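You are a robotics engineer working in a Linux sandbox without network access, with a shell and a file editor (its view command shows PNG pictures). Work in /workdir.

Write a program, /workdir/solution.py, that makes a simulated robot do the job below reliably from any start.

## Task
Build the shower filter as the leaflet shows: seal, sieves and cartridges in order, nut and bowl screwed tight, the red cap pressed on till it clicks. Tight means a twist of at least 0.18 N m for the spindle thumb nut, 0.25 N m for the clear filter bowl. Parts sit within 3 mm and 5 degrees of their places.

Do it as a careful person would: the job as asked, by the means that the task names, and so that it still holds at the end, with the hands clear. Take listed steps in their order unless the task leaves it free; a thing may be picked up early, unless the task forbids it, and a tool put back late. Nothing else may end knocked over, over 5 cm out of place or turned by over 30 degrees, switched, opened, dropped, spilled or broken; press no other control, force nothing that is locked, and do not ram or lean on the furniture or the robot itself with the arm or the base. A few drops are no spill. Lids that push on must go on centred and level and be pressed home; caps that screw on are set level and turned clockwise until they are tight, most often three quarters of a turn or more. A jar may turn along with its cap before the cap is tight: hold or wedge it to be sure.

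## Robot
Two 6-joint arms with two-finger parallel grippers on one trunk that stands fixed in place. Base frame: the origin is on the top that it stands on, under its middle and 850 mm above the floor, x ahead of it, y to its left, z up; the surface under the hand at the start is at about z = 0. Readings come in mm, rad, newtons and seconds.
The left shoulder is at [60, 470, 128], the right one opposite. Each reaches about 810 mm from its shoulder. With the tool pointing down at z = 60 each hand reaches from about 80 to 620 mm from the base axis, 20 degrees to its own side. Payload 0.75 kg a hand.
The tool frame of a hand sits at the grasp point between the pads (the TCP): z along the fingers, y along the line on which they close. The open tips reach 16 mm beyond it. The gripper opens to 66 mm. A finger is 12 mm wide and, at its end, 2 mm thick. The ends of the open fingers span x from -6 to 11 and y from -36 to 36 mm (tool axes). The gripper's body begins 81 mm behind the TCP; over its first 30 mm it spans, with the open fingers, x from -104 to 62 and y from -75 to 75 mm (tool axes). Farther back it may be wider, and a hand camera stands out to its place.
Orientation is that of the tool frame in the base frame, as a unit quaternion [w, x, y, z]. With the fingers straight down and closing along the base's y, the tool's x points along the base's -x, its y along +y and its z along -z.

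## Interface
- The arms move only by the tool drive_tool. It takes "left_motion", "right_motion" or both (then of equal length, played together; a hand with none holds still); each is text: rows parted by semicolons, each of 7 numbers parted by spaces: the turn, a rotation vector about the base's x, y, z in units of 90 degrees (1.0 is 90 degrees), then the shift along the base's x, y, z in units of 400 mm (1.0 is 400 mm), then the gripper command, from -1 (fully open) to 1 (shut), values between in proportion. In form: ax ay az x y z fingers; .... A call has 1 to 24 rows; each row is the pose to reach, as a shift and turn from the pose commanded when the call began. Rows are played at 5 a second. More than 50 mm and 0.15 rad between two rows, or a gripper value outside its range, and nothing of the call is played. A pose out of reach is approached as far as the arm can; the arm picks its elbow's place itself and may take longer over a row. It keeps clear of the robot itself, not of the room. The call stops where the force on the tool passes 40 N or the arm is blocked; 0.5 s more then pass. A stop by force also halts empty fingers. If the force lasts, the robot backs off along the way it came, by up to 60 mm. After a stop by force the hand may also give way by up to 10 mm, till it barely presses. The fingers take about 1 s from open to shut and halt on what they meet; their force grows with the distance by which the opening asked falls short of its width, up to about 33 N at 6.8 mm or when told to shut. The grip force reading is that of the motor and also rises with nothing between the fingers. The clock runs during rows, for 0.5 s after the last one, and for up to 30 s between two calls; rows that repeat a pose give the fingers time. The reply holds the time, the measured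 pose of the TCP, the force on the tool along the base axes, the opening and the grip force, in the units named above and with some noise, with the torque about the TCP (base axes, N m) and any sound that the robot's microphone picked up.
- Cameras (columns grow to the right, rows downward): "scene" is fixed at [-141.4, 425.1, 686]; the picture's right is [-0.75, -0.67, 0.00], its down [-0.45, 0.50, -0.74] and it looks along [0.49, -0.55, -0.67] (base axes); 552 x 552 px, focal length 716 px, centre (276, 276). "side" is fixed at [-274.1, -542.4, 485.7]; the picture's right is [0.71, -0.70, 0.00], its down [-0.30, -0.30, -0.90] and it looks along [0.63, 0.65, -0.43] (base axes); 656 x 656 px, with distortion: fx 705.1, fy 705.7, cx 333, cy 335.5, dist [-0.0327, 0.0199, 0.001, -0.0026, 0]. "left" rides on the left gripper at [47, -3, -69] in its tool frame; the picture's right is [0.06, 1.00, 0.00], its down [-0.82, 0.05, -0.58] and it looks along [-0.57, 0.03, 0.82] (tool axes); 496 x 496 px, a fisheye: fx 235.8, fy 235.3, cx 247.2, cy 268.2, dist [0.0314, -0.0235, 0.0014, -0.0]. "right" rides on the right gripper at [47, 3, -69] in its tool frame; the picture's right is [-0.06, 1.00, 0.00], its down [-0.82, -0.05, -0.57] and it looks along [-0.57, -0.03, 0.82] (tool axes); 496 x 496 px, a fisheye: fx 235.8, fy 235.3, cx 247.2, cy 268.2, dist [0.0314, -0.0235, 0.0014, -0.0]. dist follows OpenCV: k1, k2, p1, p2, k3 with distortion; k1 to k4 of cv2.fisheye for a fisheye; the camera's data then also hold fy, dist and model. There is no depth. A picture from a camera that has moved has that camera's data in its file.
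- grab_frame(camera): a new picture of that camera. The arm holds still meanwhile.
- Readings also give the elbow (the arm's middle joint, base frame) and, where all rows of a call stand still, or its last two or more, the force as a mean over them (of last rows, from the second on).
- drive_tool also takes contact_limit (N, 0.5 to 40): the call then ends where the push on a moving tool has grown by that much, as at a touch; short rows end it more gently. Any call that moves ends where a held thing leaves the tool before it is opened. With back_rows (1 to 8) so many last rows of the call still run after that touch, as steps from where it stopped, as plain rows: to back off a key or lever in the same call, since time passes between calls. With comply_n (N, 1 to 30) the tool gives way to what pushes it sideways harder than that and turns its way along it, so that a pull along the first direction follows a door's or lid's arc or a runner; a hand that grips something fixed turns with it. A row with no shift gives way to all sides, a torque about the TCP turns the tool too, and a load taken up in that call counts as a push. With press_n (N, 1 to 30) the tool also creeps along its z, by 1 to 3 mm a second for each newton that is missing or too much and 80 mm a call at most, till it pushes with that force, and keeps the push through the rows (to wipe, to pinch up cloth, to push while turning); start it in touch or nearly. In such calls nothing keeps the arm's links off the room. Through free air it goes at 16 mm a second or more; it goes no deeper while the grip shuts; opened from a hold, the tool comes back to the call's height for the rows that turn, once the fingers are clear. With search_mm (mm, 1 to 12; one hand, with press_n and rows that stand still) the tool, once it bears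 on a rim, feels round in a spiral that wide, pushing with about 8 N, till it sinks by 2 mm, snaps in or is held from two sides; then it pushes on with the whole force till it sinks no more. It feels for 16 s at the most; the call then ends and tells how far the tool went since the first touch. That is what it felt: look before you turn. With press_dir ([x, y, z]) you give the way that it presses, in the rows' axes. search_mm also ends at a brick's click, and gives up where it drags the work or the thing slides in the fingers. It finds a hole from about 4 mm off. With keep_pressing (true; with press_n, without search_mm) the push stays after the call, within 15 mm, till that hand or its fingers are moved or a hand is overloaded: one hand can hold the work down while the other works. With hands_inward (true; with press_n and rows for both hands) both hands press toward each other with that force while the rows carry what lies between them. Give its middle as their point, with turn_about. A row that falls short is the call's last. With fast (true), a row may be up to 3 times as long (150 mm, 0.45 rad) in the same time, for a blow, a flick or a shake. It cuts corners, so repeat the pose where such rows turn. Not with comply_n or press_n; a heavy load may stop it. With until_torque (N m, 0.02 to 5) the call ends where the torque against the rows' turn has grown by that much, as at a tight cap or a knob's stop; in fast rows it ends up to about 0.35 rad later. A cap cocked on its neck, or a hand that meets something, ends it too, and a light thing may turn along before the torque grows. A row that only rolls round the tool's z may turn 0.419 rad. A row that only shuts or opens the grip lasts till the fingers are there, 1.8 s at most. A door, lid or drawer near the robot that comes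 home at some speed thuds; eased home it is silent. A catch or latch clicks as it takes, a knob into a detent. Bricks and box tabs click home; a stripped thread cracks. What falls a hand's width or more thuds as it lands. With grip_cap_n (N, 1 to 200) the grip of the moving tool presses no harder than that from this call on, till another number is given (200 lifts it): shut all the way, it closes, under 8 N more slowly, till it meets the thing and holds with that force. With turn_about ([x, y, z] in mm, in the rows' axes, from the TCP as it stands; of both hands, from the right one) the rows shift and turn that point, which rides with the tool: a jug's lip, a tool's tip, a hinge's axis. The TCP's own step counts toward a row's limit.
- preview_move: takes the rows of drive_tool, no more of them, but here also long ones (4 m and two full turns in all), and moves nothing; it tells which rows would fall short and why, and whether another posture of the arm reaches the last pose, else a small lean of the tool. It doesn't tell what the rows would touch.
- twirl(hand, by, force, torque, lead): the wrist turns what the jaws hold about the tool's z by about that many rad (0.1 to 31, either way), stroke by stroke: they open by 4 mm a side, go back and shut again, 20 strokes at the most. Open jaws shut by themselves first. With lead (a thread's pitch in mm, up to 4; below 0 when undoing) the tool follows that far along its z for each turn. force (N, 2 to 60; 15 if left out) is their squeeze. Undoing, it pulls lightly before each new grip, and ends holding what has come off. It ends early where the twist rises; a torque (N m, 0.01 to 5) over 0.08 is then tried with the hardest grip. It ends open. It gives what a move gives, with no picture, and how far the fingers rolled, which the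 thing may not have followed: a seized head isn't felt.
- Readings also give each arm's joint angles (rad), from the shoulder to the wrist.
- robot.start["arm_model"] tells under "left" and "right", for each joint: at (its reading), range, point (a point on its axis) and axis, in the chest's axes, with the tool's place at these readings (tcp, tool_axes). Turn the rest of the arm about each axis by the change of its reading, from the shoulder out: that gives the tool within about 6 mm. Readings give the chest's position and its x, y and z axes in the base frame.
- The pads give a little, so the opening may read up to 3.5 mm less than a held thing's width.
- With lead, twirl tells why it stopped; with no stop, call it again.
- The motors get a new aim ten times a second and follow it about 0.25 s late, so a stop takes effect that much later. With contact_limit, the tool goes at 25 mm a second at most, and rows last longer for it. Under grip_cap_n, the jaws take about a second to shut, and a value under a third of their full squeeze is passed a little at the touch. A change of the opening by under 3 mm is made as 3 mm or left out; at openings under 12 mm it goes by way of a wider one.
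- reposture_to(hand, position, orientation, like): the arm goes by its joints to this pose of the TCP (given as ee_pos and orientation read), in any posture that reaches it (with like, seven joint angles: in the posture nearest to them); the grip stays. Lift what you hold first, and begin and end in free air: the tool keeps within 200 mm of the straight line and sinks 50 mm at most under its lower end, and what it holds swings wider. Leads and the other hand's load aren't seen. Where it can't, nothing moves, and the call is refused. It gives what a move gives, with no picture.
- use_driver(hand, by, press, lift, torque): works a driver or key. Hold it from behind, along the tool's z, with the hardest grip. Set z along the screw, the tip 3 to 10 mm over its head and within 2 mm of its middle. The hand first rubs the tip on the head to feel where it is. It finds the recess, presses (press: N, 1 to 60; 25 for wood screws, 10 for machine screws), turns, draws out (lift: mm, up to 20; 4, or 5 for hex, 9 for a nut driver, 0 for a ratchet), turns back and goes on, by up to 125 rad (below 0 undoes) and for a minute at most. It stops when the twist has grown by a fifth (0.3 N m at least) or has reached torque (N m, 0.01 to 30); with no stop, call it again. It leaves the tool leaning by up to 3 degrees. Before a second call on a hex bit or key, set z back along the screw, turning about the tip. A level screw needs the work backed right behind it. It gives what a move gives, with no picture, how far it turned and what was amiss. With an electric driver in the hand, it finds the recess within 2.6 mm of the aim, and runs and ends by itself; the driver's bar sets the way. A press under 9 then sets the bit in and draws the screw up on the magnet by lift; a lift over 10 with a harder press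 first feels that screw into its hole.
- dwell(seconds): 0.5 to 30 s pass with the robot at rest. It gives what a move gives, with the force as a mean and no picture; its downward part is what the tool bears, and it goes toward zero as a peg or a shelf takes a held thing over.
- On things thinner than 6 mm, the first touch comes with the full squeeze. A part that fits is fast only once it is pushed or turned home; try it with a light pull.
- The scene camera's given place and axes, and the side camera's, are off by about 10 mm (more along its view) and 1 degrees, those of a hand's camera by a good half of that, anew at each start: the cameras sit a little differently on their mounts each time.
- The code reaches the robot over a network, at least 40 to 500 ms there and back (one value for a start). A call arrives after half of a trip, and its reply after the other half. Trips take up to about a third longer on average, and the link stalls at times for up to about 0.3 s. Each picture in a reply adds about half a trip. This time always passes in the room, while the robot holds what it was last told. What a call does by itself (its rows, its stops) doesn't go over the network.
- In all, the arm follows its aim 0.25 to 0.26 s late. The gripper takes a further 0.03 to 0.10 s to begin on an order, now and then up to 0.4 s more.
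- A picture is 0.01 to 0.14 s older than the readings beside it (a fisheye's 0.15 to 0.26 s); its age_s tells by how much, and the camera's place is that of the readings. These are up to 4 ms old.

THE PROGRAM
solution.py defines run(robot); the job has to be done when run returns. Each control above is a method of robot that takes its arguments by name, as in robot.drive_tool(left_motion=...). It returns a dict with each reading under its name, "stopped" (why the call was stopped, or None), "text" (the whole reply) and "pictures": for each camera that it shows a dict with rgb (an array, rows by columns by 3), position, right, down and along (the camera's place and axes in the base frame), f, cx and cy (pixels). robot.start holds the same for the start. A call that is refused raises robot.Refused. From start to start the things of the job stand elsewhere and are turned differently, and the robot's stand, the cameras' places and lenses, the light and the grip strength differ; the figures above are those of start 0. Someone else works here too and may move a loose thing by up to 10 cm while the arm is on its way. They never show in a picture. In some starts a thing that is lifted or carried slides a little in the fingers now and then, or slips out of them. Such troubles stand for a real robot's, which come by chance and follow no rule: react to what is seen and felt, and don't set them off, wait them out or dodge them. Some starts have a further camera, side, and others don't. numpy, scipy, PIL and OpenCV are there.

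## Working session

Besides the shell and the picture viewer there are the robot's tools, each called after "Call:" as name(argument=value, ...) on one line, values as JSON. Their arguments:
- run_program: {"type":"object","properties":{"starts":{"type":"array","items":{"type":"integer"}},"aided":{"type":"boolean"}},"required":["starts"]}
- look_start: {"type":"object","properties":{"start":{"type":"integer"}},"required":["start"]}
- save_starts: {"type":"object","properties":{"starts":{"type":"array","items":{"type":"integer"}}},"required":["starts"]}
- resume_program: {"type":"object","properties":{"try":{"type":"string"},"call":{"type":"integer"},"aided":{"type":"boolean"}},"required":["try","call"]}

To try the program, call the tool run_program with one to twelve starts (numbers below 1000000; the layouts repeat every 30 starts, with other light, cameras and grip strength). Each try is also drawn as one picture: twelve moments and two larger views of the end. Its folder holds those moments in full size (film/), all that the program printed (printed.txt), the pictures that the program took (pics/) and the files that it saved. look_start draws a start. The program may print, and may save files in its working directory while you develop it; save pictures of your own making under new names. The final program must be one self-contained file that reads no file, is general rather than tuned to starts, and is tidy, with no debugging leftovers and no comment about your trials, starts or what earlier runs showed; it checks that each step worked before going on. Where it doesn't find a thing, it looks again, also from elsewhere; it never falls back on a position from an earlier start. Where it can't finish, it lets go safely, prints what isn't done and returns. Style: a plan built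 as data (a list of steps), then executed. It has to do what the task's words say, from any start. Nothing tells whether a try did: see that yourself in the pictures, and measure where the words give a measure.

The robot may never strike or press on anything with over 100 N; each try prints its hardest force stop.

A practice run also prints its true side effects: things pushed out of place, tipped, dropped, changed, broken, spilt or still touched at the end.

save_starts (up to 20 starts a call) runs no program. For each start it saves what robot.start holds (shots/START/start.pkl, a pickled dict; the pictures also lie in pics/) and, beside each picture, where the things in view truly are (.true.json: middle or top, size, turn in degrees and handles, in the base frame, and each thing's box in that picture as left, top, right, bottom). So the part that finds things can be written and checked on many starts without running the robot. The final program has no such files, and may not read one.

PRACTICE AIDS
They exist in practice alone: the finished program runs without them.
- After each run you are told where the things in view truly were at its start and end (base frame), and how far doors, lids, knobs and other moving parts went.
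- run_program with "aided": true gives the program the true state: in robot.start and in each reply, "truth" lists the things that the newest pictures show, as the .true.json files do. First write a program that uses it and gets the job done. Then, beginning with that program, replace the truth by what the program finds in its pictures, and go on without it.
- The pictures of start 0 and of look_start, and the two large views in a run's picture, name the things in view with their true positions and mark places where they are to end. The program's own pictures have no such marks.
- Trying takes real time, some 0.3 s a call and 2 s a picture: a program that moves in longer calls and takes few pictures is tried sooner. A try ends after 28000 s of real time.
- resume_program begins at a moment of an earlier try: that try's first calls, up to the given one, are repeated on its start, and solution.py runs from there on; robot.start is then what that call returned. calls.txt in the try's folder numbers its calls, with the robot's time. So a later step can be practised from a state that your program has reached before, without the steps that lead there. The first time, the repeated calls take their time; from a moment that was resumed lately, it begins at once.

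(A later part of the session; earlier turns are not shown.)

```bash
cd /workdir && cat src/c_arm.py src/d_shape.py
```

```text
# ---------------------------------------------------------------- arms

class Arm:
    """One arm: its calibration, and moves that make up for the joints' friction.

    Poses handed in and out are true poses of the tool, not the motors' readings.
    """

    EASING = (1, 1, 0.85, 0.7, 0.55, 0.4, 0.3, 0.2, 0.13, 0.07, 0.03, 0)

    def __init__(self, robot, name):
        self.robot, self.name = robot, name
        self.chain, self.real = Chain(robot.start, name), RealChain(robot.start, name)
        self.side = 1 if name == "left" else -1
        self.band = vec(2.5, 17, 5, 3, 3, 1.5) / 1000
        self.sag = vec(0, 19, 3, 0, 3, 0) / 1000
        self.fingers, self.heard, self.way_back = -1.0, "", []
        self.read(robot.start)
        self.aim = self.q - self.sag
        picture = robot.start["pictures"][name]
        self.eye = (picture["position"] - self.chain.tcp) @ self.chain.tool
        self.eye_axes = self.given_axes = self.chain.tool.T @ camera_axes(picture)

    def read(self, reply):
        self.reply = reply
        self.heard += f" {reply['heard']}" if reply.get("heard") else ""
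        self.opening = reply[self.name + "_gripper_width"]
        q = np.array(reply[self.name + "_joint angles"])[Chain.USED]
        J = self.chain.jacobian(q)[:3]
        miss = reply[self.name + "_ee_pos"] - self.chain.pose(q)[0]
        self.q = q + J.T @ np.linalg.solve(J @ J.T + 4000 * np.eye(3), miss)

    def pose(self):
        return self.real.pose(self.q)

    def view(self, picture):
        R = camera_axes(picture) @ self.given_axes.T
        q = self.chain.solve(np.array(self.reply[self.name + "_ee_pos"]), R, self.q)
        return View(picture, self, self.q if q is None else q)

    def look(self):
        self.read(self.robot.dwell(seconds=0.5))
        return self.view(self.robot.grab_frame(camera=self.name)["pictures"][self.name])

    def path(self, poses, step=25.0, start=None):
        """Joint readings along straight lines through these poses, or None if out of reach."""
        q = self.q if start is None else start
        p0, R0 = self.real.pose(q)
        path = []
        for p, R in poses:
            rotvec = turn_between(R0, R)
            count = int(max(1, np.ceil(max(norm(p - p0) / step, norm(rotvec) / 0.09))))
            for share in np.arange(1, count + 1) / count:
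                q = self.real.solve(p0 + (p - p0) * share, turn(rotvec * share) @ R0, q)
                if q is None:
                    return None
                path.append(q)
            p0, R0 = p, R
        return path

    def easy_path(self, *poses):
        """The path through these poses if it keeps the wrist well bent, else None."""
        path = self.path(poses)
        return path if path and min(q[4] for q in path) > 0.22 else None

    def keeps_clear(self, path):
        """Whether the arm can follow a path without meeting the robot itself."""
        poses = [self.chain.pose(path[k] - self.sag) for k in np.linspace(0, len(path) - 1, 12).astype(int)]
        return "fall short" not in self.robot.preview_move(**self.rows(self.chain.pose(self.aim), poses))["text"]

    def rows(self, start, poses):
        """A move from the start through these poses, as the robot takes it."""
        rows = [[*turn_between(start[1], R) / (np.pi / 2), *(p - start[0]) / 400, self.fingers] for p, R in poses]
        return {self.name + "_motion": "; ".join(" ".join(f"{value:.6f}" for value in row) for row in rows)}

    def play(self, aims, **options):
        """Send the motors through these joint aims."""
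        poses = [self.chain.pose(self.aim)]
        for aim in aims:
            (p0, R0), (p, R) = poses[-1], self.chain.pose(aim)
            rotvec = turn_between(R0, R)
            count = int(max(1, np.ceil(max(norm(p - p0) / 45, norm(rotvec) / 0.14))))
            poses += [(p0 + (p - p0) * s, turn(rotvec * s) @ R0) for s in np.arange(1, count + 1) / count]
        for first in range(0, len(poses) - 1, 22):
            self.read(self.robot.drive_tool(**self.rows(poses[first], poses[first + 1:first + 23]), **options))
            if self.reply["stopped"] or "out of reach" in self.reply["text"]:
                self.aim = self.q.copy()
                raise Mishap(self.reply["stopped"] or f"the {self.name} hand fell short")
        self.aim = aims[-1].copy()

    def jump(self, q):
        """Go by the joints to these readings. After that the motors' aim is known exactly."""
        aim = q - self.sag
        p, R = self.chain.pose(aim)
        x, y, z, w = Rotation.from_matrix(R).as_quat()
        self.read(self.robot.reposture_to(hand=self.name, position=p.tolist(), orientation=[w, x, y, z],
                                          like=np.insert(aim, 2, 0).tolist()))
        self.aim = aim

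    def duck(self, p, R):
        """Go to a low pose by the joints, bending the wrist either way, and note the way back."""
        postures = [self.real.solve(p, R, np.r_[self.q[:3], swivel, bend, -swivel])
                    for swivel, bend in ((0, -0.3), (1.4, 0.5), (-1.4, 0.5))]
        postures = [q for q in postures if q is not None]
        if not postures:
            raise Mishap(f"the {self.name} hand cannot reach {np.round(p)}")
        way_back = [min(postures, key=lambda q: abs(q[3]) - 0.3 * np.sign(q[4])), self.q]
        self.jump(way_back[0])
        self.way_back = way_back

    def rise(self):
        """Draw the hand out upward."""
        if self.way_back:
            self.follow(np.linspace(self.q, self.way_back[0], 8)[1:])
            self.jump(self.way_back[1])
            self.way_back = []
        else:
            p, R = self.pose()
            self.go((p + UP * 5, R), (p + UP * 45, R), step=8)

    def follow(self, path, free=True, **options):
        """Take the joints along a path, each aim set ahead by that joint's friction.

        A move through free air also teaches how the joints sag and rub.
        """
        rubbing, last, run, aims = np.zeros(6), self.q, np.zeros(6), []
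        for q in path:
            way = np.where(np.abs(q - last) > 2e-4, np.sign(q - last), rubbing)
            run = np.where(way == rubbing, run, 0) + np.abs(q - last)
            rubbing, last = way, q
            aims.append(q - self.sag + rubbing * self.band)
        self.play(aims, **options)
        if free:
            if self.push() > 7 and self.pose()[0][2] > self.real.pose(last)[0][2] + 3:
                raise Mishap(f"the {self.name} hand has met something")
            miss = np.clip(self.q - last, -0.015, 0.015) * (run > 0.01)
            self.sag += 0.3 * miss
            self.band = np.maximum(self.band - 0.1 * miss * rubbing, 0.001)

    def go(self, *poses, step=25.0, **options):
        path = self.path(poses, step)
        if path is None:
            raise Mishap(f"the {self.name} hand cannot reach {np.round(poses[-1][0])}")
        self.follow(path + path[-1:] * (step > 10), **options)

    def settle(self, p, R, tolerance=0.5):
        """Come to a pose precisely, from above and with every joint sliding as it arrives."""
        goal, above = self.real.solve(p, R, self.q), self.real.solve(p + UP * 8, R, self.q)
        if goal is None or above is None:
            raise Mishap(f"the {self.name} hand cannot reach {np.round(p)}")
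        back = np.sign(above - goal) * np.maximum(np.abs(above - goal), 0.011)
        for attempt in range(10):
            self.follow([goal + back * share for share in self.EASING])
            miss = self.pose()[0] - p
            if norm(miss * vec(1, 1, 0.4)) < tolerance * (1 + attempt / 10):
                break

    def roll(self, by, **options):
        """Roll the wrist alone, clockwise from behind; returns False if a rising twist ends it."""
        aim = self.aim
        try:
            self.play([np.r_[aim[:5], aim[5] + by]], **options)
        except Mishap as trouble:
            if "torque" not in str(trouble):
                raise
            self.aim = np.r_[aim[:5], self.q[5]]
            return False
        return True

    def relax(self):
        """Aim the motors at where the joints are, so that they do not creep on."""
        self.play([self.q - self.sag])

    def spread(self, opening):
        """Have the fingers go to this opening during the next move."""
        self.fingers = float(np.clip(1 - opening / 33, -1, 1))

    def set_fingers(self, opening, force=None):
        self.relax()
        self.spread(opening)
        self.play([self.aim] * 3, **({} if force is None else {"grip_cap_n": force}))

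    def push(self):
        """The force with which the hand presses down."""
        return self.reply[self.name + "_contact_force"][2]

    def twist(self):
        """The torque with which the hand turns clockwise, seen from above."""
        return self.reply[self.name + "_moment"][2]

    def radial(self, place):
        """The heading from the arm's foot to a place."""
        return np.arctan2(*(place - self.chain.points[0])[1::-1])


def camera_axes(picture):
    return Rotation.from_matrix(np.array([picture[k] for k in ("right", "down", "along")]).T).as_matrix()


# ---------------------------------------------------------------- round things

NEAR, FAR, BOTH = (0.0,), (np.pi,), (0.0, np.pi)
STANDING = vec(3, 3, 0.3, 1e-4, 1e-4, 1e-4)
PORT_HEIGHT, FLANGE_TOP, BOSS_TOP, SPINDLE_TOP = 15.0, 30.0, 44.0, 142.0


class Shape:
    """A round thing's visible lines.

    rims are (radius, height, halves, shade), with shade 1 where the inside is the brighter
    side, -1 the darker, 0 either. walls and solids are (radius, low, high); solids hide lines.
    """

    def __init__(self, rims=(), walls=(), solids=()):
        self.rims, self.walls, self.solids = list(rims), list(walls), list(solids)

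    def __add__(self, other):
        return Shape(self.rims + other.rims, self.walls + other.walls, self.solids + other.solids)

    def raised(self, z):
        walls, solids = ([(r, low + z, high + z) for r, low, high in part] for part in (self.walls, self.solids))
        return Shape([(r, height + z, *rest) for r, height, *rest in self.rims], walls, solids)

    def cover(self):
        """The shape as something that only hides other things."""
        return Shape(solids=self.solids)

    def hides(self, points, eye):
        """Whether the solids hide these points from the eye, all in the shape's own axes."""
        ray, hidden = eye - points, np.zeros(len(points), bool)
        nearest = -(points * ray)[:, :2].sum(1) / (norm(ray[:, :2]) ** 2 + 1e-9)
        for radius, low, high in self.solids:
            ends = np.sort((vec(low + 0.6, high - 0.6) - points[:, 2:]) / (ray[:, 2:] + 1e-9)).clip(0, 1)
            closest = points + ray * nearest.clip(*ends.T)[:, None]
            hidden |= (ends[:, 1] > ends[:, 0]) & (norm(closest[:, :2]) < radius - 0.9)
        return hidden

    def outline(self, foot, axis, eye):
        """Points, tangents, shades and line numbers of what the eye sees, in runs of four."""
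        up = (eye - foot) @ axis
        away = max(norm(eye - foot - up * axis), 1e-3)
        front = (eye - foot - up * axis) / away
        rows = [np.zeros((0, 8))]
        for k, (radius, height, halves, shade) in enumerate(self.rims):
            count = 4 * int(np.clip(radius * 0.4, 2, 8))
            for middle in halves:
                if middle == 0 or (up - height) * radius > 0.8 * away:
                    out = flat(middle + np.pi * ((np.arange(count) + 0.5) / count - 0.5))
                    rows.append(np.c_[radius * out + height * UP, np.cross(UP, out), [[shade, k]] * count])
        for k, (radius, low, high) in enumerate(self.walls, len(self.rims)):
            count = 4 * int(np.clip((high - low) / 8, 1, 8))
            for sign in (1, -1) if away > 1.5 * radius else ():
                points = radius * flat(sign * np.arccos(radius / away)) + np.linspace(low, high, count)[:, None] * UP
                rows.append(np.c_[points, [[0, 0, sign, 0, k]] * count])
        rows = np.vstack(rows)
        hidden = self.hides(rows[:, :3], vec(away, 0, up)).reshape(-1, 4).any(1)
        rows, axes = rows[~np.repeat(hidden, 4)], np.array([front, np.cross(axis, front), axis])
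        return foot + rows[:, :3] @ axes, rows[:, 3:6] @ axes, rows[:, 6], rows[:, 7].astype(int)


def colour_step(inside, outside, shade):
    """The strength of an edge between two colours, nil where the wrong side is the brighter."""
    step = inside - outside
    return norm(step) / np.sqrt((inside + outside).sum(-1) + 60) * 25 * (shade * step.sum(-1) >= 0)


def lattice(reach, step, axes=np.eye(3)):
    """Shifts on a grid within reach along each of the axes."""
    ticks = [np.arange(-(r // s), r // s + 1) * s for r, s in zip(reach, step * np.ones(3))]
    return np.stack(np.meshgrid(*ticks), -1).reshape(-1, 3) @ axes.T


def outline_scores(view, shape, foot, axis, shifts):
    """How well a shape's outline shows in a picture, for each of these shifts."""
    points, tangents, shades, _ = shape.outline(foot, axis, view.eye)
    if not len(points):
        return np.zeros(len(shifts))
    normal = view.across(points, tangents)[1]
    uv = view.pixels(points + shifts[:, None])
    a, b = (view.sample(uv + k * normal).reshape(len(uv), -1, 4, 3).mean(2) for k in (-1.2, 1.2))
    step = colour_step(a, b, shades[::4]) * view.shows(uv).reshape(len(uv), -1, 4).all(2)
    return (step / (step + 25)).mean(1)


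def fit(views, shape, foot, axis, spread):
    """Fit a shape to its edges: its foot, its axis and the share of its outline that agrees.

    spread is how far the shift and the turn may be off along the base's axes.
    """
    prior, change = np.diag(np.asarray(spread, float) ** -2.0), np.zeros(6)
    for reach in (4, 3) * int(norm(foot - views[0].eye) < 130) + (2.5, 2, 1.5, 1.5):
        place, along = foot + change[:3], turn(change[3:]) @ axis
        H, b, agree = prior.copy(), prior @ change, []
        for view in views:
            points, tangents, shades, _ = shape.outline(place, along, view.eye)
            if not len(points):
                continue
            seen = view.shows(view.pixels(points))
            planes, score, _ = view.edges(points, tangents, reach, lambda a, b: colour_step(a, b, shades[:, None]))
            miss, slopes = view.misses(points, planes)
            weight = seen * score ** 2 / (score ** 2 + 20 ** 2) * cauchy(miss, reach / 3) / 0.7 ** 2
            J = np.hstack([slopes, np.cross(points - place, slopes)])
            H, b = H + J.T * weight @ J, b + J.T @ (weight * miss)
            agree += list(((score > 6) & (np.abs(miss) < 0.8))[seen])
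        change -= np.linalg.solve(H, b)
    return foot + change[:3], turn(change[3:]) @ axis, np.sum(agree) / max(len(agree), 12)


def match(views, shape, foot, axis, shifts, spread, tries=3):
    """Fit a shape from the shifts at which its outline shows best; a fit far from foot has to be clearly better."""
    scores = sum(outline_scores(view, shape, foot, axis, shifts) for view in views)
    fits = []
    for reach in [1.5] + [np.inf] * tries:
        best = shifts[np.where(norm(shifts) < reach, scores, -2).argmax()]
        fits.append(fit(views, shape, foot + best, axis, spread))
        scores[norm(shifts - best) < 1.3] = -1
    return max(fits, key=lambda found: found[2] - 0.012 * min(norm(found[0] - foot), 10))


SIEVE_SHAPE = Shape([(17.9, 8, NEAR, 1), (17.95, 8, FAR, 0), (4.2, 8, BOTH, -1), (17.85, 0, NEAR, 0)],
                    [(17.9, 1, 7)], [(18, 0, 8)])
CARTRIDGE_SHAPE = Shape([(17.1, 21.5, NEAR, 1), (16.6, 22.4, FAR, 0), (4.3, 22, BOTH, -1), (17.4, 0.1, NEAR, 0)],
                        [(17.5, 1, 21)], [(17.5, 0, 22)])
SEAL_SHAPE = Shape([(27.2, 4.9, FAR, -1), (27.2, 0.3, NEAR, -1), (22.4, 4.9, NEAR, 1), (22.4, 0.2, FAR, 1)])
NUT_SHAPE = Shape([(12.8, 13.9, BOTH, 0), (3.8, 14, BOTH, -1), (12.6, 4.8, NEAR, 0), (7.5, 0, NEAR, 0)],
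                  [(13, 5, 13)], [(13, 4, 14), (7.5, 0, 4.6)])
NIPPLE_SHAPE = Shape([(8.5, 118.4, NEAR, 1), (8.6, 121.3, FAR, 1), (4, 129.9, BOTH, 0)], [(4.7, 123, 129)],
                     [(8.7, 118, 121.5), (4.7, 121, 130)])
BOWL_SHAPE = NIPPLE_SHAPE + Shape([(27.8, 1.4, NEAR, 0), (24.6, 114.9, FAR, -1)], [(28.2, 1, 13), (25.6, 20, 108)],
                                  [(27.5, 0, 14)])
CAP_SHAPE = Shape([(8.8, 13, NEAR, 0), (6, 15.8, FAR, 0), (8.6, 0.3, NEAR, 0)], [(8.7, 1, 12)], [(8.8, 0, 13)])
HEAD_SHAPE = Shape([(30.7, 30.8, BOTH, 0), (20.8, 44.7, BOTH, 0), (3.1, 142, BOTH, 0)], [(3.8, 48, 141)],
                   [(21.5, 30, 44), (4.5, 44, 141)])
```

```bash
cd /workdir && cat src/e_scene.py
```

```text
# ---------------------------------------------------------------- finding the parts

CELL, SIGHT, SURE = 2.0, 360.0, 0.5
PAPER = vec(-0.2, 0.3)
TABLE = lattice((240, 460, 0), CELL).reshape(461, 241, 3) + vec(280, 0, 0)


def tint(rgb):
    """Redness, blueness and brightness on a log scale."""
    r, g, b = np.moveaxis(rgb + 10, -1, 0)
    return np.log(np.stack([r / g, b / g, (r + g + b) / 3], -1))


def tints(view, points):
    """The tints at these points against that of the table, and whether the points show."""
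    uv = view.pixels(TABLE[::6, ::6])
    table = view.sample(uv)[view.shows(uv)]
    uv = view.pixels(points)
    return tint(view.sample(uv)) - tint(np.median(table[warmth(table) > 10], 0)), view.shows(uv)


@dataclass(eq=False)
class Part:
    """A loose round part.

    Its face is the ring (inner, outer, height) that shows its colour; rests are the heights it can have in a tray.
    """

    name: str
    shape: Shape
    radius: float
    height: float
    face: tuple
    colour: tuple
    leeway: tuple = (0.08, 0.1, 0.3)
    rests: tuple = (TRAY_FLOOR,)

    def likeness(self, tints):
        return np.exp(-0.5 * (((tints - self.colour) / self.leeway) ** 2).sum(-1))

    def looks_right(self, view, foot):
        """How well the colour of the face fits, with the part standing here."""
        inner, outer, height = self.face
        ring = flat(np.arange(24) * np.pi / 12) * (inner + outer) / 2
        colours, seen = tints(view, foot + UP * height + ring)
        return np.percentile(self.likeness(colours)[seen], 70) if seen.sum() > 5 else 0.0

    def supports(self, view, near):
        """The heights at which the part can stand here, going by the colour of the ground before it."""
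        toward = np.arctan2(*(view.eye - near)[1::-1]) + np.linspace(-1.5, 1.5, 16)
        colours, seen = tints(view, at_height(near, TRAY_FLOOR) + flat(toward) * (self.radius + 7))
        teal, wood = np.sum(seen & (colours[:, 0] < -0.42)), np.sum(seen & (colours[:, 0] > -0.1))
        return self.rests * int(teal >= wood) + (0.0,) * int(wood >= teal)

    def spots(self, view, count=4):
        """Where a picture shows patches of this part's colour and size, off the leaflet, the best first."""
        inner, outer, height = self.face
        colours, seen = tints(view, TABLE + UP * (height + TRAY_FLOOR))
        r = norm(lattice((40, 40, 0), CELL)).reshape(41, 41)
        face, around = (r >= inner) & (r <= outer), np.abs(r - self.radius - 6) < 3
        kernel = face / face.sum() - 0.7 * around / around.sum()
        score = cv2.filter2D((self.likeness(colours) * seen).astype(np.float32), -1, kernel)
        peaks = (score == cv2.dilate(score, np.ones((11, 11)))) & (score > 0.08)
        peaks &= norm(TABLE - view.eye) < SIGHT
        paper = (np.abs(colours[..., :2] - PAPER) < 0.13).all(-1) & seen
        peaks &= cv2.blur(1.0 * paper, (55, 55)) < 0.6 * cv2.blur(1.0 * seen, (55, 55))
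        return TABLE[peaks][np.argsort(-score[peaks])[:count]] + UP * TRAY_FLOOR


SEAL = Part("seal ring", SEAL_SHAPE, 27.5, 5, (23, 27, 7), (-0.3, 0.3, -1.0), (0.15, 0.12, 0.35),
            (TRAY_FLOOR, 11.0))
LOWER_SIEVE = Part("lower sieve", SIEVE_SHAPE, 18, 8, (6, 16, 8), (-0.2, 0.33, -0.05))
UPPER_SIEVE = replace(LOWER_SIEVE, name="upper sieve")
WHITE = Part("white cartridge", CARTRIDGE_SHAPE, 17.5, 22, (6, 16, 22), (-0.2, 0.32, 0.4), (0.08, 0.1, 0.22))
BLACK = replace(WHITE, name="black cartridge", colour=(-0.19, 0.33, -0.85), leeway=(0.08, 0.1, 0.3))
ORANGE = replace(WHITE, name="orange cartridge", colour=(0.3, -0.24, 0.0), leeway=(0.1, 0.13, 0.3))
NUT = Part("thumb nut", NUT_SHAPE, 13.5, 14, (5, 11, 14), (-0.03, -0.38, -0.06), (0.16, 0.22, 0.45))
BOWL = Part("bowl", BOWL_SHAPE, 27.5, 130, (22, 27, 8), (-0.68, 0.48, -0.9), (0.2, 0.14, 0.35))
CAP = Part("red cap", CAP_SHAPE, 9, 16, (0, 7, 13), (0.6, 0.3, -0.5), (0.22, 0.13, 0.4))
HEAD = Part("filter head", HEAD_SHAPE, 31, SPINDLE_TOP, (21, 30, 29), (-0.2, 0.32, -0.5), (0.1, 0.12, 0.9), (0.0,))
PARTS = (SEAL, LOWER_SIEVE, WHITE, BLACK, ORANGE, UPPER_SIEVE, NUT, BOWL, CAP)


def hand_points(opening):
    """Points on and in the gripper and the wrist, in tool axes."""
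    def taper(near, far, counts):
        boxes = np.linspace(near, far, counts[2])
        return np.array([(x, y, z) for x0, x1, y0, y1, z in boxes
                         for x in np.linspace(x0, x1, counts[0]) for y in np.linspace(y0, y1, counts[1])])

    finger = np.vstack([taper((-1, 9, 0, 3, 16), (-18, 18, 0, 19, -25), (4, 2, 8)),
                        taper((-18, 18, 0, 19, -25), (-30, 25, 0, 42, -80), (4, 3, 6))]) + vec(0, opening / 2, 0)
    return np.vstack([finger, finger * vec(1, -1, 1),
                      taper((35, 64, -20, 20, -58), (35, 64, -20, 20, -80), (3, 4, 2)),
                      taper((-104, 62, -75, 75, -81), (-104, 62, -75, 75, -111), (12, 11, 2)),
                      taper((-45, 45, -45, 45, -125), (-45, 45, -45, 45, -240), (6, 6, 8))])


class Scene:
    """Where the head and the loose parts stand, and at what heights the others sit on the head."""

    def __init__(self, trays=()):
        self.trays, self.places, self.fitted, self.ports = trays, {}, {}, -np.pi / 2

    @property
    def head(self):
        return self.places[HEAD]

    @property
    def loose(self):
        return [part for part in PARTS if part not in self.fitted]

    @property
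    def tallest(self):
        return max([SPINDLE_TOP] + [z + part.height for part, z in self.fitted.items()])

    def shape(self, part):
        return self.assembly() if part is HEAD else part.shape

    def assembly(self, but=None):
        """The head with what sits on it; an edge that two parts share counts once."""
        shape, feet = HEAD_SHAPE, {part: z for part, z in self.fitted.items() if part is not but}
        for part, z in feet.items():
            piece = part.shape.raised(z)
            piece.rims = [rim for rim in piece.rims if rim[0] < 15 or rim[1] == z or rim[1] not in feet.values()]
            shape += piece
        return shape

    def confirm(self, views, part, near, reach=6):
        """How sure it is that the part stands about here, and just where."""
        found, ray = [], near + UP * part.face[2] - views[0].eye
        for z in part.supports(views[0], near):
            start = near + ray * (z - near[2]) / ray[2] * (part is not HEAD)
            foot, _, share = match(views, self.shape(part), at_height(start, z), UP,
                                   lattice((reach, reach, 0), 0.8), STANDING, 2)
            colour = max(part.looks_right(view, foot) for view in views)
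            found.append((share * colour ** 0.25, at_height(foot, z)))
        return max(found, key=lambda item: item[0])

    def in_sight(self, view, part):
        rim = self.places[part] + UP * part.face[2] + flat(np.arange(8) * np.pi / 4) * part.radius
        return norm(rim - view.eye).max() < SIGHT and view.shows(view.pixels(rim)).mean() > 0.8

    def find(self, view, part):
        """Look for a part where it last stood, then all over the picture; returns whether it shows."""
        found = [(0.0, None)]
        if part in self.places and self.in_sight(view, part):
            found.append(self.confirm([view], part, self.places[part]))
        if found[-1][0] < SURE + 0.15:
            taken = [(place, other.radius + part.radius - 8) for other, place in self.places.items()
                     if other is not part and (other.colour == part.colour or other is HEAD)]
            for spot in part.spots(view):
                if all(norm((spot - place)[:2]) > room for place, room in taken):
                    sureness, foot = self.confirm([view], part, spot)
                    found.append((sureness - 0.05, foot))
        sureness, foot = max(found, key=lambda item: item[0])
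        say('   find', part.name, round(sureness, 2), foot, len(found))  # dbg
        if sureness > SURE:
            self.places[part] = foot
        return sureness > SURE

    def review(self, view, but=None):
        """Bring the places of the things that a picture should show up to date."""
        for part in [HEAD] * (HEAD not in self.places) + self.loose:
            if part is not but and (part not in self.places or self.in_sight(view, part)):
                self.find(view, part)

    def find_ports(self, views):
        """Find the heading of the head's brass ports, the one from its left port to its middle."""
        headings = np.radians(np.arange(-180, 0, 1.0))
        along, across = flat(headings)[:, None], flat(headings + np.pi / 2)[:, None]
        spots = lattice((3, 9, 0), (3, 1.5, 1)) + vec(44, 0, 0)
        points = spots[:, :1] * along + spots[:, 1:2] * across
        score = 0
        for view in views:
            colours, seen = tints(view, self.head + UP * PORT_HEIGHT + np.hstack([points, -points]))
            score += (np.clip(-colours[..., 1] - 0.15, 0, 0.3) * seen).mean(1)
        self.ports = headings[score.argmax()]

    def clearance(self, points, *but):
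        """How far these points stay from the head, the trays' rims and the loose parts."""
        posts = [(self.places[part], part.radius, self.places[part][2] + part.height)
                 for part in self.loose if part in self.places and part not in but]
        if HEAD not in but:
            posts += [(self.head, 31, BOSS_TOP), (self.head, 28 if BOWL in self.fitted else 19, self.tallest)]
            posts += [(self.head + flat(self.ports) * r, 13, 28) for r in (-40, 40)]
        gaps = [np.maximum(norm((points - place)[:, :2]) - radius, points[:, 2] - top) for place, radius, top in posts]
        for tray in self.trays:
            beyond = (np.abs((points - at_height(tray, 0)) @ turn(UP * tray[2]))[:, :2] - TRAY_HALF).max(1)
            gaps.append(np.maximum(np.abs(beyond + 2) - 2, points[:, 2] - TRAY_RIM))
        return np.min(gaps)
```

```bash
cd /workdir && cat src/f_cell.py
```

```text
# ---------------------------------------------------------------- both arms at the table

TIP = vec(8.7, 0, 16)


@dataclass
class Grip:
    """A way to take a part. Its foot lies at offset (ahead, left, up) from the fingertips' corner."""

    lean: float
    opening: float
    force: float
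    offset: tuple
    widths: tuple

    def foot(self):
        return TIP + vec(*self.offset) @ attitude(0.0, self.lean)

    def hover(self, part):
        """How far over their place the fingers are still clear of the part."""
        return max(22, part.height + self.offset[2] + 3)


class Hold:
    """A part in a hand, with its foot and its axis in tool axes."""

    def __init__(self, arm, part, grip, origin):
        self.arm, self.part, self.grip, self.origin = arm, part, grip, origin
        p, self.attitude = arm.pose()
        self.foot, self.axis = (origin - p) @ self.attitude, UP @ self.attitude
        self.foot[1] = grip.foot()[1]

    def pose(self, place, R):
        """The tool pose, close to R, that has the part upright with its foot at a place."""
        R = turn(np.cross(R @ self.axis, UP)) @ R
        return place - R @ self.foot, R

    def place(self):
        p, R = self.arm.pose()
        return p + R @ self.foot

    def cover(self):
        return self.part.shape.cover().raised(self.place()[2])

    def measure(self, views):
        """See how the part sits in the fingers; the first picture is the holding hand's own."""
        tcp, R = views[0].tcp, views[0].tool
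        for reach in (4, 14):
            foot, axis, share = match(views, self.part.shape, tcp + R @ self.foot, R @ self.axis,
                                      lattice((reach, 1, reach), 0.6, R), [3, 3, 3, 0.08, 0.08, 0.08], 5)
            if share > 0.6:
                break
        say('   in hand', (foot - tcp) @ R, 'change', (foot - tcp) @ R - self.foot, (axis @ R - self.axis) * 57.3, round(share, 2), self.arm.opening)  # dbg
        if share < 0.35 or not self.grip.widths[0] < self.arm.opening < self.grip.widths[1]:
            raise Mishap(f"the {self.part.name} does not sit in the fingers as it should")
        self.foot, self.axis = (foot - tcp) @ R, axis @ R


class Cell:
    """Both arms at the table: calibrating, looking, travelling and picking up."""

    CALIBRATION = ((10, 70, 230, 0.6, 0, 0), (0, 110, 200, 0, 0.6, 0), (-30, 0, 190, -0.3, 0.3, 0.7),
                   (20, -20, 200, 0.5, 0.1, -0.6), (-20, 20, 190, 0, 0, 0))
    LOOKOUTS = ((260, 190), (220, 40), (330, 80), (140, 200), (330, 300), (180, 330))

    def __init__(self, robot):
        self.robot, self.scene, self.hold = robot, Scene(), None
        self.left, self.right = self.arms = [Arm(robot, hand) for hand in HANDS]
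        self.first_views = [arm.view(robot.start["pictures"][arm.name]) for arm in self.arms]
        for view in self.first_views:
            find_mount(view)

    def other(self, arm):
        return self.right if arm is self.left else self.left

    def calibrate(self):
        """Find how the arms and their cameras really stand, and where everything lies."""
        for arm in self.arms:
            arm.jump(arm.q)
        self.park(self.right)
        views, trays = list(self.first_views), []
        for arm, view in zip(self.arms, self.first_views):
            trays.append(self.seek_tray(arm, view))
            for ahead, inward, z, swing, lean, roll in self.CALIBRATION:
                p = at_height(trays[-1], z) + vec(ahead, -arm.side * inward, 0)
                self.travel(arm, p, attitude(arm.radial(p) + swing * arm.side, lean, roll))
                views.append(arm.look())
            self.park(arm)
        survey = Survey(self.arms, trays)
        survey.add(views, (30, 20, 12, 6, 3, 2))
        say('trays', survey.trays, [survey.agreement(view) for view in views])  # dbg
        if np.median([survey.agreement(view) for view in views]) < 50:
            raise Mishap("the trays do not show well enough to calibrate the arms")
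        self.scene = Scene(survey.trays)
        for view in (views[1], views[0], views[-5], views[2], views[-1], views[6]):
            self.scene.review(view)
        self.locate(HEAD)
        for arm in self.arms:
            self.watch(arm)
            survey.add([arm.look()])
        self.inspect()
        say('places', {p.name: f for p, f in self.scene.places.items()})  # dbg

    def seek_tray(self, arm, view):
        tray = find_tray(view, arm.side)
        for x, y in self.LOOKOUTS:
            if tray is None:
                self.look_from(arm, vec(x, y * arm.side, 0))
                tray = find_tray(arm.look(), arm.side)
        if tray is None:
            raise Mishap(f"no tray shows on the {arm.name}")
        return tray

    def travel(self, arm, p, R, hang=25.0):
        """Go to a pose over the top of everything; the hand's load hangs so far below its TCP."""
        safe = self.scene.tallest + 14 + hang
        p0, R0 = arm.pose()
        poses = [(at_height(p0, safe), R0)] * int(p0[2] < safe - 6) + [(at_height(p, safe), R)] * int(p[2] < safe - 6)
        arm.go(*poses, (p, R))

    def park(self, arm):
        arm.spread(66)
        self.travel(arm, vec(200, 330 * arm.side, 260), attitude(-0.8 * arm.side))

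    def make_room(self, arm, place):
        """Park the other hand if it is in this one's way at a place."""
        if norm((self.other(arm).pose()[0] - place)[:2]) < 180:
            self.park(self.other(arm))

    def look_from(self, arm, place):
        arm.spread(66)
        self.make_room(arm, place)
        self.travel(arm, at_height(place, 210), attitude(arm.radial(place), 0.3))

    def facing(self, arm):
        """A hand's heading at the head: the two hands see it from about square to each other."""
        return arm.radial(self.scene.head) - (0.4 if arm is self.right else 0.0)

    def watch(self, arm, away=110, swing=0.0):
        """Post an empty hand where its camera sees the head from the side."""
        heading = self.facing(arm) + swing + (0.15 if arm is self.left else 0.0)
        p = at_height(self.scene.head, self.scene.tallest + 38) - flat(heading) * away
        if norm(arm.pose()[0] - p) > 20 or arm.opening < 60:
            arm.spread(66)
            self.travel(arm, p, attitude(heading, 0.6))

    def look_both(self, arm):
        """Pictures from this hand and from the other one, which has this hand in its way."""
        own, other = arm.look(), self.other(arm).look()
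        other.facing = own
        return [own, other]

    def inspect(self):
        """Look at the head with both empty hands; returns the pictures."""
        for _ in range(3):
            for arm in self.arms:
                self.watch(arm)
            views = [arm.look() for arm in self.arms]
            if self.follow_head(views):
                return views
        raise Mishap("the head does not show clearly")

    def locate(self, part, afresh=False):
        """Where a part stands; if that is not known, look for it all over the table."""
        if part in self.scene.places and not afresh:
            return self.scene.places[part]
        side = np.sign(self.scene.places.get(part, -np.ones(3))[1])
        for arm in sorted(self.arms, key=lambda arm: arm.side != side):
            if self.hold and self.hold.arm is arm:
                continue
            for x, y in self.LOOKOUTS:
                self.look_from(arm, vec(x, y * arm.side, 0))
                if self.scene.find(arm.look(), part):
                    return self.scene.places[part]
        raise Mishap(f"the {part.name} is nowhere to be seen")

    def track_head(self, views, cover=Shape()):
        """Measure the head's place in these pictures, where cover may hide some of it."""
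        scene, shape = self.scene, self.scene.assembly() + cover
        foot, _, share = match(views, shape, scene.head, UP, lattice((12, 12, 0), 0.8), STANDING * vec(1, 1, 3, 1, 1, 1))
        say('   head', foot, 'moved', foot - scene.head, round(share, 2))  # dbg
        if BOWL in scene.fitted and share > 0.38:
            nipple = NIPPLE_SHAPE.raised(scene.fitted[BOWL]) + shape.cover()
            foot = match(views, nipple, foot, UP, lattice((2.4, 2.4, 0), 0.4), [1, 1, 1, 1e-4, 1e-4, 1e-4])[0]
            say('   nipple', foot)  # dbg
        if share > 0.38:
            scene.places[HEAD] = at_height(foot, 0)
        return share > 0.38

    def follow_head(self, views, cover=Shape()):
        """Find the head wherever it stands now; returns whether that is about where it stood."""
        before = self.scene.head
        if self.track_head(views, cover):
            return True
        if not any(self.scene.find(view, HEAD) for view in views):
            self.locate(HEAD, afresh=True)
        say('   head went', self.scene.head - before)  # dbg
        return False

    def choose_grasp(self, part, grip, foot):
        """The hand and the tool pose that take a part with the most room around them."""
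        points, grasps = hand_points(grip.opening), []
        for arm in self.arms:
            natural = arm.radial(foot) - (0.5 if arm is self.right and grip.lean else 0.0)
            for swing in np.arange(-1.8, 1.81, 0.3):
                R = attitude(natural + swing, grip.lean)
                p = foot - R @ grip.foot()
                room = self.scene.clearance(p + points @ R.T, part)
                grasps.append((min(room, 8) - 2 * abs(swing) - 4 * (arm.side * (foot[1] + 60) < 0), arm, p, R))
        for _, arm, p, R in sorted(grasps, key=lambda grasp: -grasp[0]):
            path = arm.easy_path((at_height(p, max(p[2] + 60, 190)), R), (p - flat(arm.radial(p)) * 12, R))
            if path:
                self.make_room(arm, foot)
                if arm.keeps_clear(path):
                    return arm, p, R
        raise Mishap(f"the {part.name} is out of reach")

    def approach(self, part, grip):
        """Bring a hand to just over a part, following it if it has been moved."""
        scene, lost = self.scene, False
        for _ in range(6):
            foot = self.locate(part, afresh=lost)
            arm, p, R = self.choose_grasp(part, grip, foot)
            arm.spread(66)
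            self.travel(arm, at_height(p + R[:, 0] * part.height * 0.6, max(p[2] + 90, scene.tallest + 38)), R)
            above = arm.look()
            scene.review(above, but=part)
            lost = not scene.find(above, part)
            if lost or norm((scene.places[part] - foot)[:2]) > 12:
                continue
            chosen, p, R = self.choose_grasp(part, grip, scene.places[part])
            if chosen is not arm:
                continue
            arm.go((at_height(p, arm.pose()[0][2]), R), (p + UP * (grip.hover(part) + 23), R))
            near = arm.look()
            sureness, foot = scene.confirm([near, above], part, scene.places[part])
            say('  close up', part.name, foot, foot - scene.places[part], round(sureness, 2))  # dbg
            if sureness > SURE - 0.1 and fit([near], part.shape, foot, UP, STANDING)[2] > 0.3:
                scene.places[part] = foot
                return arm, foot - R @ grip.foot(), R
        raise Mishap(f"the {part.name} does not show clearly")

    def pick(self, part, grip):
        """Take a part, lift it and see that it is in the hand."""
        arm, p, R = self.approach(part, grip)
        arm.spread(grip.opening)
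        arm.settle(p + UP * grip.hover(part), R, 0.7)
        arm.go((p + UP * 8, R), step=4)
        arm.go((p, R), step=2, free=False)
        state(arm, 'down', p)  # dbg
        arm.set_fingers(0, grip.force)
        state(arm, 'shut', p)  # dbg
        self.hold = Hold(arm, part, grip, self.scene.places[part])
        arm.go((p + UP * 15, R), step=5)
        arm.go((p + UP * 45, R))
        self.hold.measure([arm.look()])
        return self.hold

    def put_back(self, hold):
        """Stand a held part where it was taken."""
        arm = hold.arm
        p, R = hold.pose(hold.origin + UP, hold.attitude)
        self.make_room(arm, p)
        self.travel(arm, p + UP * 25, R, hang=p[2] + 20)
        for height in range(20, -1, -4):
            arm.go((p + UP * height, R), step=2, free=False)
            if arm.push() > 6 and arm.pose()[0][2] > p[2] + height + 2:
                break
        self.let_go(arm, hold.grip.opening)

    def let_go(self, arm, opening):
        """Open the fingers and draw the hand out upward."""
        if arm.way_back:
            self.watch(self.other(arm))
        arm.set_fingers(opening)
        if self.hold and self.hold.arm is arm:
            self.hold = None
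        arm.rise()

    def recover(self):
        """After a mishap: put back what is still held, and free both hands."""
        for arm in reversed(self.arms):
            if self.hold and self.hold.arm is arm and arm.opening > self.hold.grip.widths[0]:
                p, R = arm.pose()
                arm.go((p + UP * 12, R), step=4, free=False)
            else:
                self.let_go(arm, min(arm.opening + 16, 66))
            arm.jump(arm.q)
        if self.hold:
            self.put_back(self.hold)
```

```bash
cd /workdir && cat src/g_job.py
```

```text
# ---------------------------------------------------------------- the job

@dataclass
class Thread:
    """A way to screw a part down: the TCP's height, and the twist (N m) to end with."""

    height: float
    opening: float
    light_grip: float
    stroke: float
    strokes: int
    twist: float


@dataclass
class Step:
    """What to do with which part and how, the check, and the height of the part's foot after it."""

    text: str
    action: object
    check: object
    part: Part = None
    height: float = 0.0
    way: object = None


class Job(Cell):
    """The steps of building the filter, and their checks."""

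    ATTEMPTS = 6

    def __init__(self, robot):
        super().__init__(robot)
        self.tight = set()

    def carry_out(self, step):
        """Do a step until its check holds; returns whether it did."""
        for attempt in range(self.ATTEMPTS):
            say('STEP', step.text, attempt)  # dbg
            try:
                if attempt:
                    self.recover()
                    if step.check(self, step):
                        return True
                step.action(self, step)
                if step.check(self, step):
                    return True
                raise Mishap("the check shows that it has not worked")
            except (Mishap, self.robot.Refused) as trouble:
                print(f"{step.text}: {trouble}")
                say('MISHAP', trouble)  # dbg
        return False

    def stand_clear(self):
        """Leave nothing in the hands, and take them away from the work."""
        for attempt in range(3):
            try:
                if attempt or self.hold or min(arm.opening for arm in self.arms) < 60:
                    self.recover()
                for arm in self.arms:
                    self.park(arm)
                return
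            except (Mishap, self.robot.Refused) as trouble:
                print(f"stand clear: {trouble}")

    def survey(self, _):
        self.calibrate()

    def knows_head(self, _):
        return HEAD in self.scene.places

    def choose_swing(self, hold, z):
        """How far round the head a hand has to go, to have room for taking its part down to this height."""
        arm, scene, points, swings = hold.arm, self.scene, hand_points(hold.grip.opening), []
        for swing in np.arange(-0.9, 0.91, 0.15):
            p, R = hold.pose(at_height(scene.head, z), attitude(self.facing(arm) + swing, hold.grip.lean))
            room = scene.clearance(p + points @ R.T, HEAD, hold.part)
            swings.append((min(room, 20) - 8 * abs(swing), swing, p, R))
        for _, swing, p, R in sorted(swings, key=lambda item: -item[0]):
            if arm.easy_path((p + UP * (scene.tallest + 14 - z), R), (p, R)):
                return swing
        raise Mishap(f"the {arm.name} hand cannot reach the head")

    def carry_over(self, hold, z):
        """Carry a part that is bound for this height over the head, with the other hand watching."""
        arm, scene = hold.arm, self.scene
        for _ in range(3):
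            swing = self.choose_swing(hold, z)
            say('  swing', swing)  # dbg
            self.watch(self.other(arm), 110 if hold.grip.lean else 145, 0.6 * swing)
            R = attitude(self.facing(arm) + swing, hold.grip.lean)
            p, R = hold.pose(at_height(scene.head, scene.tallest + 14), R)
            self.travel(arm, p, R, hang=max(p[2] - scene.tallest - 14, 20))
            views = self.look_both(arm)
            hold.measure(views)
            if self.follow_head(views, hold.cover()):
                return R
        raise Mishap("the head does not show clearly")

    def line_up(self, hold, R, z, tolerance, bias=0.0):
        """Bring a held part's foot to this height on the head's axis; returns the tool pose for that."""
        arm = hold.arm
        for _ in range(4):
            arm.settle(*hold.pose(at_height(self.scene.head, z) + bias, R))
            views = self.look_both(arm)
            hold.measure(views)
            if not self.track_head(views, hold.cover()):
                raise Mishap("the head is no longer where it stood")
            miss = hold.place() - at_height(self.scene.head, z) - bias
            say('  off', miss, 'tilt', arm.pose()[1] @ hold.axis * 57.3)  # dbg
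            if norm(miss[:2]) < tolerance and norm(arm.pose()[1] @ hold.axis - UP) < 0.04:
                break
        p, R = arm.pose()
        return p - miss, R

    def enter(self, hold, R, top, depths):
        """Line a part up over a pin whose top is this high, and ease it on to these depths.

        Returns the tool pose that would have the part's foot at height zero.
        """
        arm = hold.arm
        for attempt in range(10):
            bias = flat(2.4 * attempt) * (0, 0, 1, 1, 1, 1.8, 1.8, 1.8, 1.8, 1.8)[attempt]
            p, Rn = self.line_up(hold, R, top + 4, 0.8, bias)
            for depth in depths:
                arm.go((p - UP * (4 + depth), Rn), step=2, free=False)
                short = arm.pose()[0][2] - (p[2] - 4 - depth)
                state(arm, 'depth %g' % depth, p - UP * (4 + depth))  # dbg
                if arm.push() > 5.5 and short > 1:
                    break
            else:
                return p - UP * (top + 4), Rn
            arm.go((p + UP * 4, Rn), step=3, free=False)
        raise Mishap(f"the {hold.part.name} does not go on")

    def lower(self, hold, p, R, z):
        """Take a part down around the spindle to this height, from the pose for height zero."""
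        start = hold.place()[2]
        for height in np.linspace(start, z, int((start - z) / 25) + 2)[1:]:
            hold.arm.go((p + UP * height, R), step=4)
            state(hold.arm, 'z %.0f' % height, p + UP * height)  # dbg

    def put_on_pin(self, step):
        """Thread a part onto the spindle or the bowl's nipple, and leave it at its height."""
        top = SPINDLE_TOP if BOWL not in self.scene.fitted else self.scene.tallest
        hold = self.pick(step.part, step.way)
        self.right.heard = self.left.heard = ""
        p, R = self.enter(hold, self.carry_over(hold, step.height), top, (1, 4, 7))
        if step.height < top - 12:
            self.lower(hold, p, R, step.height + 7)
            hold.arm.go((p + UP * (step.height + 1.5), R), step=2, free=False)
        self.let_go(hold.arm, step.way.opening)

    def put_on_boss(self, step):
        """Take a wide part down over the spindle, and let it go centred on the head's threaded boss."""
        hold = self.pick(step.part, step.way)
        R = self.carry_over(hold, BOSS_TOP)
        p, Rn = self.line_up(hold, R, SPINDLE_TOP + 7, 2.0)
        self.lower(hold, p - UP * (SPINDLE_TOP + 7), Rn, BOSS_TOP + 16)
        p, R = self.line_up(hold, R, BOSS_TOP + 7, 0.8)
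        for drop in (4, 7):
            hold.arm.go((p - UP * drop, R), step=2, free=False)
            state(hold.arm, 'drop %g' % drop, p - UP * drop)  # dbg
        self.let_go(hold.arm, step.way.opening)

    def sits(self, step):
        """Whether both cameras show the part on the head, centred, level and at its height."""
        scene, part = self.scene, step.part
        known = dict(scene.fitted)
        scene.fitted[part] = step.height
        try:
            views = self.inspect()
        finally:
            scene.fitted = known
        seat = at_height(scene.head, step.height)
        shape = part.shape + scene.assembly(but=part).cover().raised(-step.height)
        foot, axis, share = match(views, shape, seat, UP, lattice((1.6, 1.6, 9), 0.8), [1, 1, 3, 0.03, 0.03, 0.03])
        say('  sits', part.name, foot - seat, axis * 57.3, round(share, 2), [round(part.looks_right(view, foot), 2) for view in views])  # dbg
        truth(self.robot, 'head', part.name.split()[-1] if 'cartr' not in part.name else part.name[:5])  # dbg
        if share < 0.54 or norm((foot - seat)[:2]) > 2.5 or abs(foot[2] - seat[2] - 1.0) > 2.8 or norm(axis - UP) > 0.08:
            return False
        scene.fitted[part] = step.height
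        scene.places.pop(part, None)
        return True

    def hold_head(self):
        """Clamp the head by a port with the left hand, so that it cannot turn along."""
        arm, scene = self.left, self.scene
        scene.find_ports(self.inspect())
        R, out = attitude(scene.ports, 0.9), -flat(scene.ports)
        p = scene.head + UP * 25 + out * 49
        arm.spread(40)
        arm.relax()
        arm.duck(p + UP * 45 + out * 20, attitude(scene.ports, 1.05))
        arm.settle(p + UP * 12, R, 0.7)
        arm.go((p, R), step=3, free=False)
        arm.set_fingers(0, 200)
        state(arm, 'holding, ports %.0f' % np.degrees(scene.ports), p)  # dbg
        if not 18 < arm.opening < 28:
            raise Mishap("the left hand has not got the head's port")

    def screw_tight(self, step):
        """Run a part down its thread with a light grip, then tighten it with a firm one."""
        arm, scene, thread = self.right, self.scene, step.way
        self.hold_head()
        R = attitude(scene.ports + np.pi, 0, -thread.stroke / 2)
        arm.spread(thread.opening)
        self.travel(arm, at_height(scene.head, scene.tallest + 35), R)
        if not self.track_head([arm.look()]):
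            raise Mishap("the head is no longer where it stood")
        p, idle, snug = at_height(scene.head, thread.height), [0.05], False
        arm.go((p + UP * 25, R), (p + UP * 10, R), step=8)
        for _ in range(thread.strokes):
            if norm((arm.pose()[0] - p) * vec(1, 1, 0.7)) > 1.4:
                arm.settle(p, R)
            start = arm.q[5]
            arm.set_fingers(0, 200 if snug else thread.light_grip)
            if abs(arm.opening - 2 * step.part.radius + 3) > 4:
                raise Mishap(f"the fingers have not got the {step.part.name}")
            if snug and self.wrench(arm, thread.twist + np.median(idle)):
                self.tight.add(step.part)
                break
            snug = not snug and not arm.roll(thread.stroke, until_torque=0.11)
            state(arm, 'rolled %.2f' % (arm.q[5] - start), p)  # dbg
            idle.append(np.clip(arm.twist(), 0.02, 0.12))
            arm.set_fingers(thread.opening)
            arm.roll(start - arm.q[5])
        self.let_go(arm, thread.opening)
        self.let_go(self.left, 44)

    def wrench(self, arm, twist):
        """Turn on by small steps; returns whether the twist came up to this."""
        twists = [0.0] * 3
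        for _ in range(45):
            arm.roll(0.02)
            twists.append(arm.twist())
            if np.mean(twists[-3:]) > twist:
                break
        say('  twists', twist, np.round(twists[3:], 2).tolist(), arm.heard)  # dbg
        return np.mean(twists[-3:]) > twist

    def is_tight(self, step):
        return step.part in self.tight and self.sits(step)

    def press_home(self, step):
        """Press on the cap with the shut fingertips, harder and harder, until it clicks."""
        arm, scene = self.right, self.scene
        if self.heard_click():
            return
        self.watch(self.left, 145)
        R = attitude(arm.radial(scene.head))
        p = at_height(scene.head, scene.tallest) - R @ vec(4, 0, 16.3)
        self.travel(arm, p + UP * 25, R)
        if not self.track_head(self.look_both(arm)):
            raise Mishap("the head is no longer where it stood")
        p = at_height(scene.head, scene.tallest) - R @ vec(4, 0, 16.3)
        arm.set_fingers(0, 200)
        arm.settle(p + UP * 5, R)
        for depth in range(0, 40, 2):
            arm.go((p - UP * depth, R), step=2, free=False)
            state(arm, 'press %d' % depth, p)  # dbg
            if self.heard_click() or arm.push() > 36:
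                break
        arm.go((p + UP * 5, R), (p + UP * 30, R), step=5, free=False)

    def heard_click(self):
        return any(sound in arm.heard for arm in self.arms for sound in ("snap", "click"))

    def has_clicked(self, step):
        return self.heard_click() and self.sits(step)


BY_WALL = Grip(lean=0.8, opening=16, force=8, offset=(2, 25, -1), widths=(1.5, 8))
BY_RIM = Grip(lean=0.6, opening=48, force=12, offset=(1, 0, -1.5), widths=(29, 38))
BY_KNURL = Grip(lean=0.6, opening=40, force=12, offset=(1, 0, -3), widths=(21, 29))
BY_BODY = Grip(lean=0.0, opening=66, force=15, offset=(8.7, 0, -85), widths=(46, 55))
BY_SKIRT = Grip(lean=0.6, opening=34, force=15, offset=(1, 0, -6), widths=(13, 20))
NUT_THREAD = Thread(height=148, opening=42, light_grip=12, stroke=2.4, strokes=24, twist=0.28)
BOWL_THREAD = Thread(height=143, opening=66, light_grip=7, stroke=1.6, strokes=18, twist=0.38)

PLAN = [
    Step("survey the table", Job.survey, Job.knows_head),
    Step("lay the seal on the head", Job.put_on_boss, Job.sits, SEAL, 30, BY_WALL),
    Step("stack the lower sieve", Job.put_on_pin, Job.sits, LOWER_SIEVE, 44, BY_RIM),
    Step("stack the white cartridge", Job.put_on_pin, Job.sits, WHITE, 52, BY_RIM),
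    Step("stack the black cartridge", Job.put_on_pin, Job.sits, BLACK, 74, BY_RIM),
    Step("stack the orange cartridge", Job.put_on_pin, Job.sits, ORANGE, 96, BY_RIM),
    Step("stack the upper sieve", Job.put_on_pin, Job.sits, UPPER_SIEVE, 118, BY_RIM),
    Step("set the nut on the spindle", Job.put_on_pin, Job.sits, NUT, 133.5, BY_KNURL),
    Step("screw the nut tight", Job.screw_tight, Job.is_tight, NUT, 126, NUT_THREAD),
    Step("set the bowl on the head", Job.put_on_boss, Job.sits, BOWL, 42.5, BY_BODY),
    Step("screw the bowl tight", Job.screw_tight, Job.is_tight, BOWL, 35, BOWL_THREAD),
    Step("set the red cap on the bowl", Job.put_on_pin, Job.sits, CAP, 157, BY_SKIRT),
    Step("press the red cap till it clicks", Job.press_home, Job.has_clicked, CAP, 156),
]


def run(robot):
    robot = Rec(robot)  # dbg
    job, undone = Job(robot), list(PLAN)
    while undone and job.carry_out(undone[0]):
        undone.pop(0)
        checkpoint(job, robot, 'cal' if len(undone) == len(PLAN) - 1 else 's%d' % (len(PLAN) - len(undone)))  # dbg
    job.stand_clear()
    print("Not done: " + "; ".join(step.text for step in undone) if undone else "The filter is built.")
    robot.dump()  # dbg
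```

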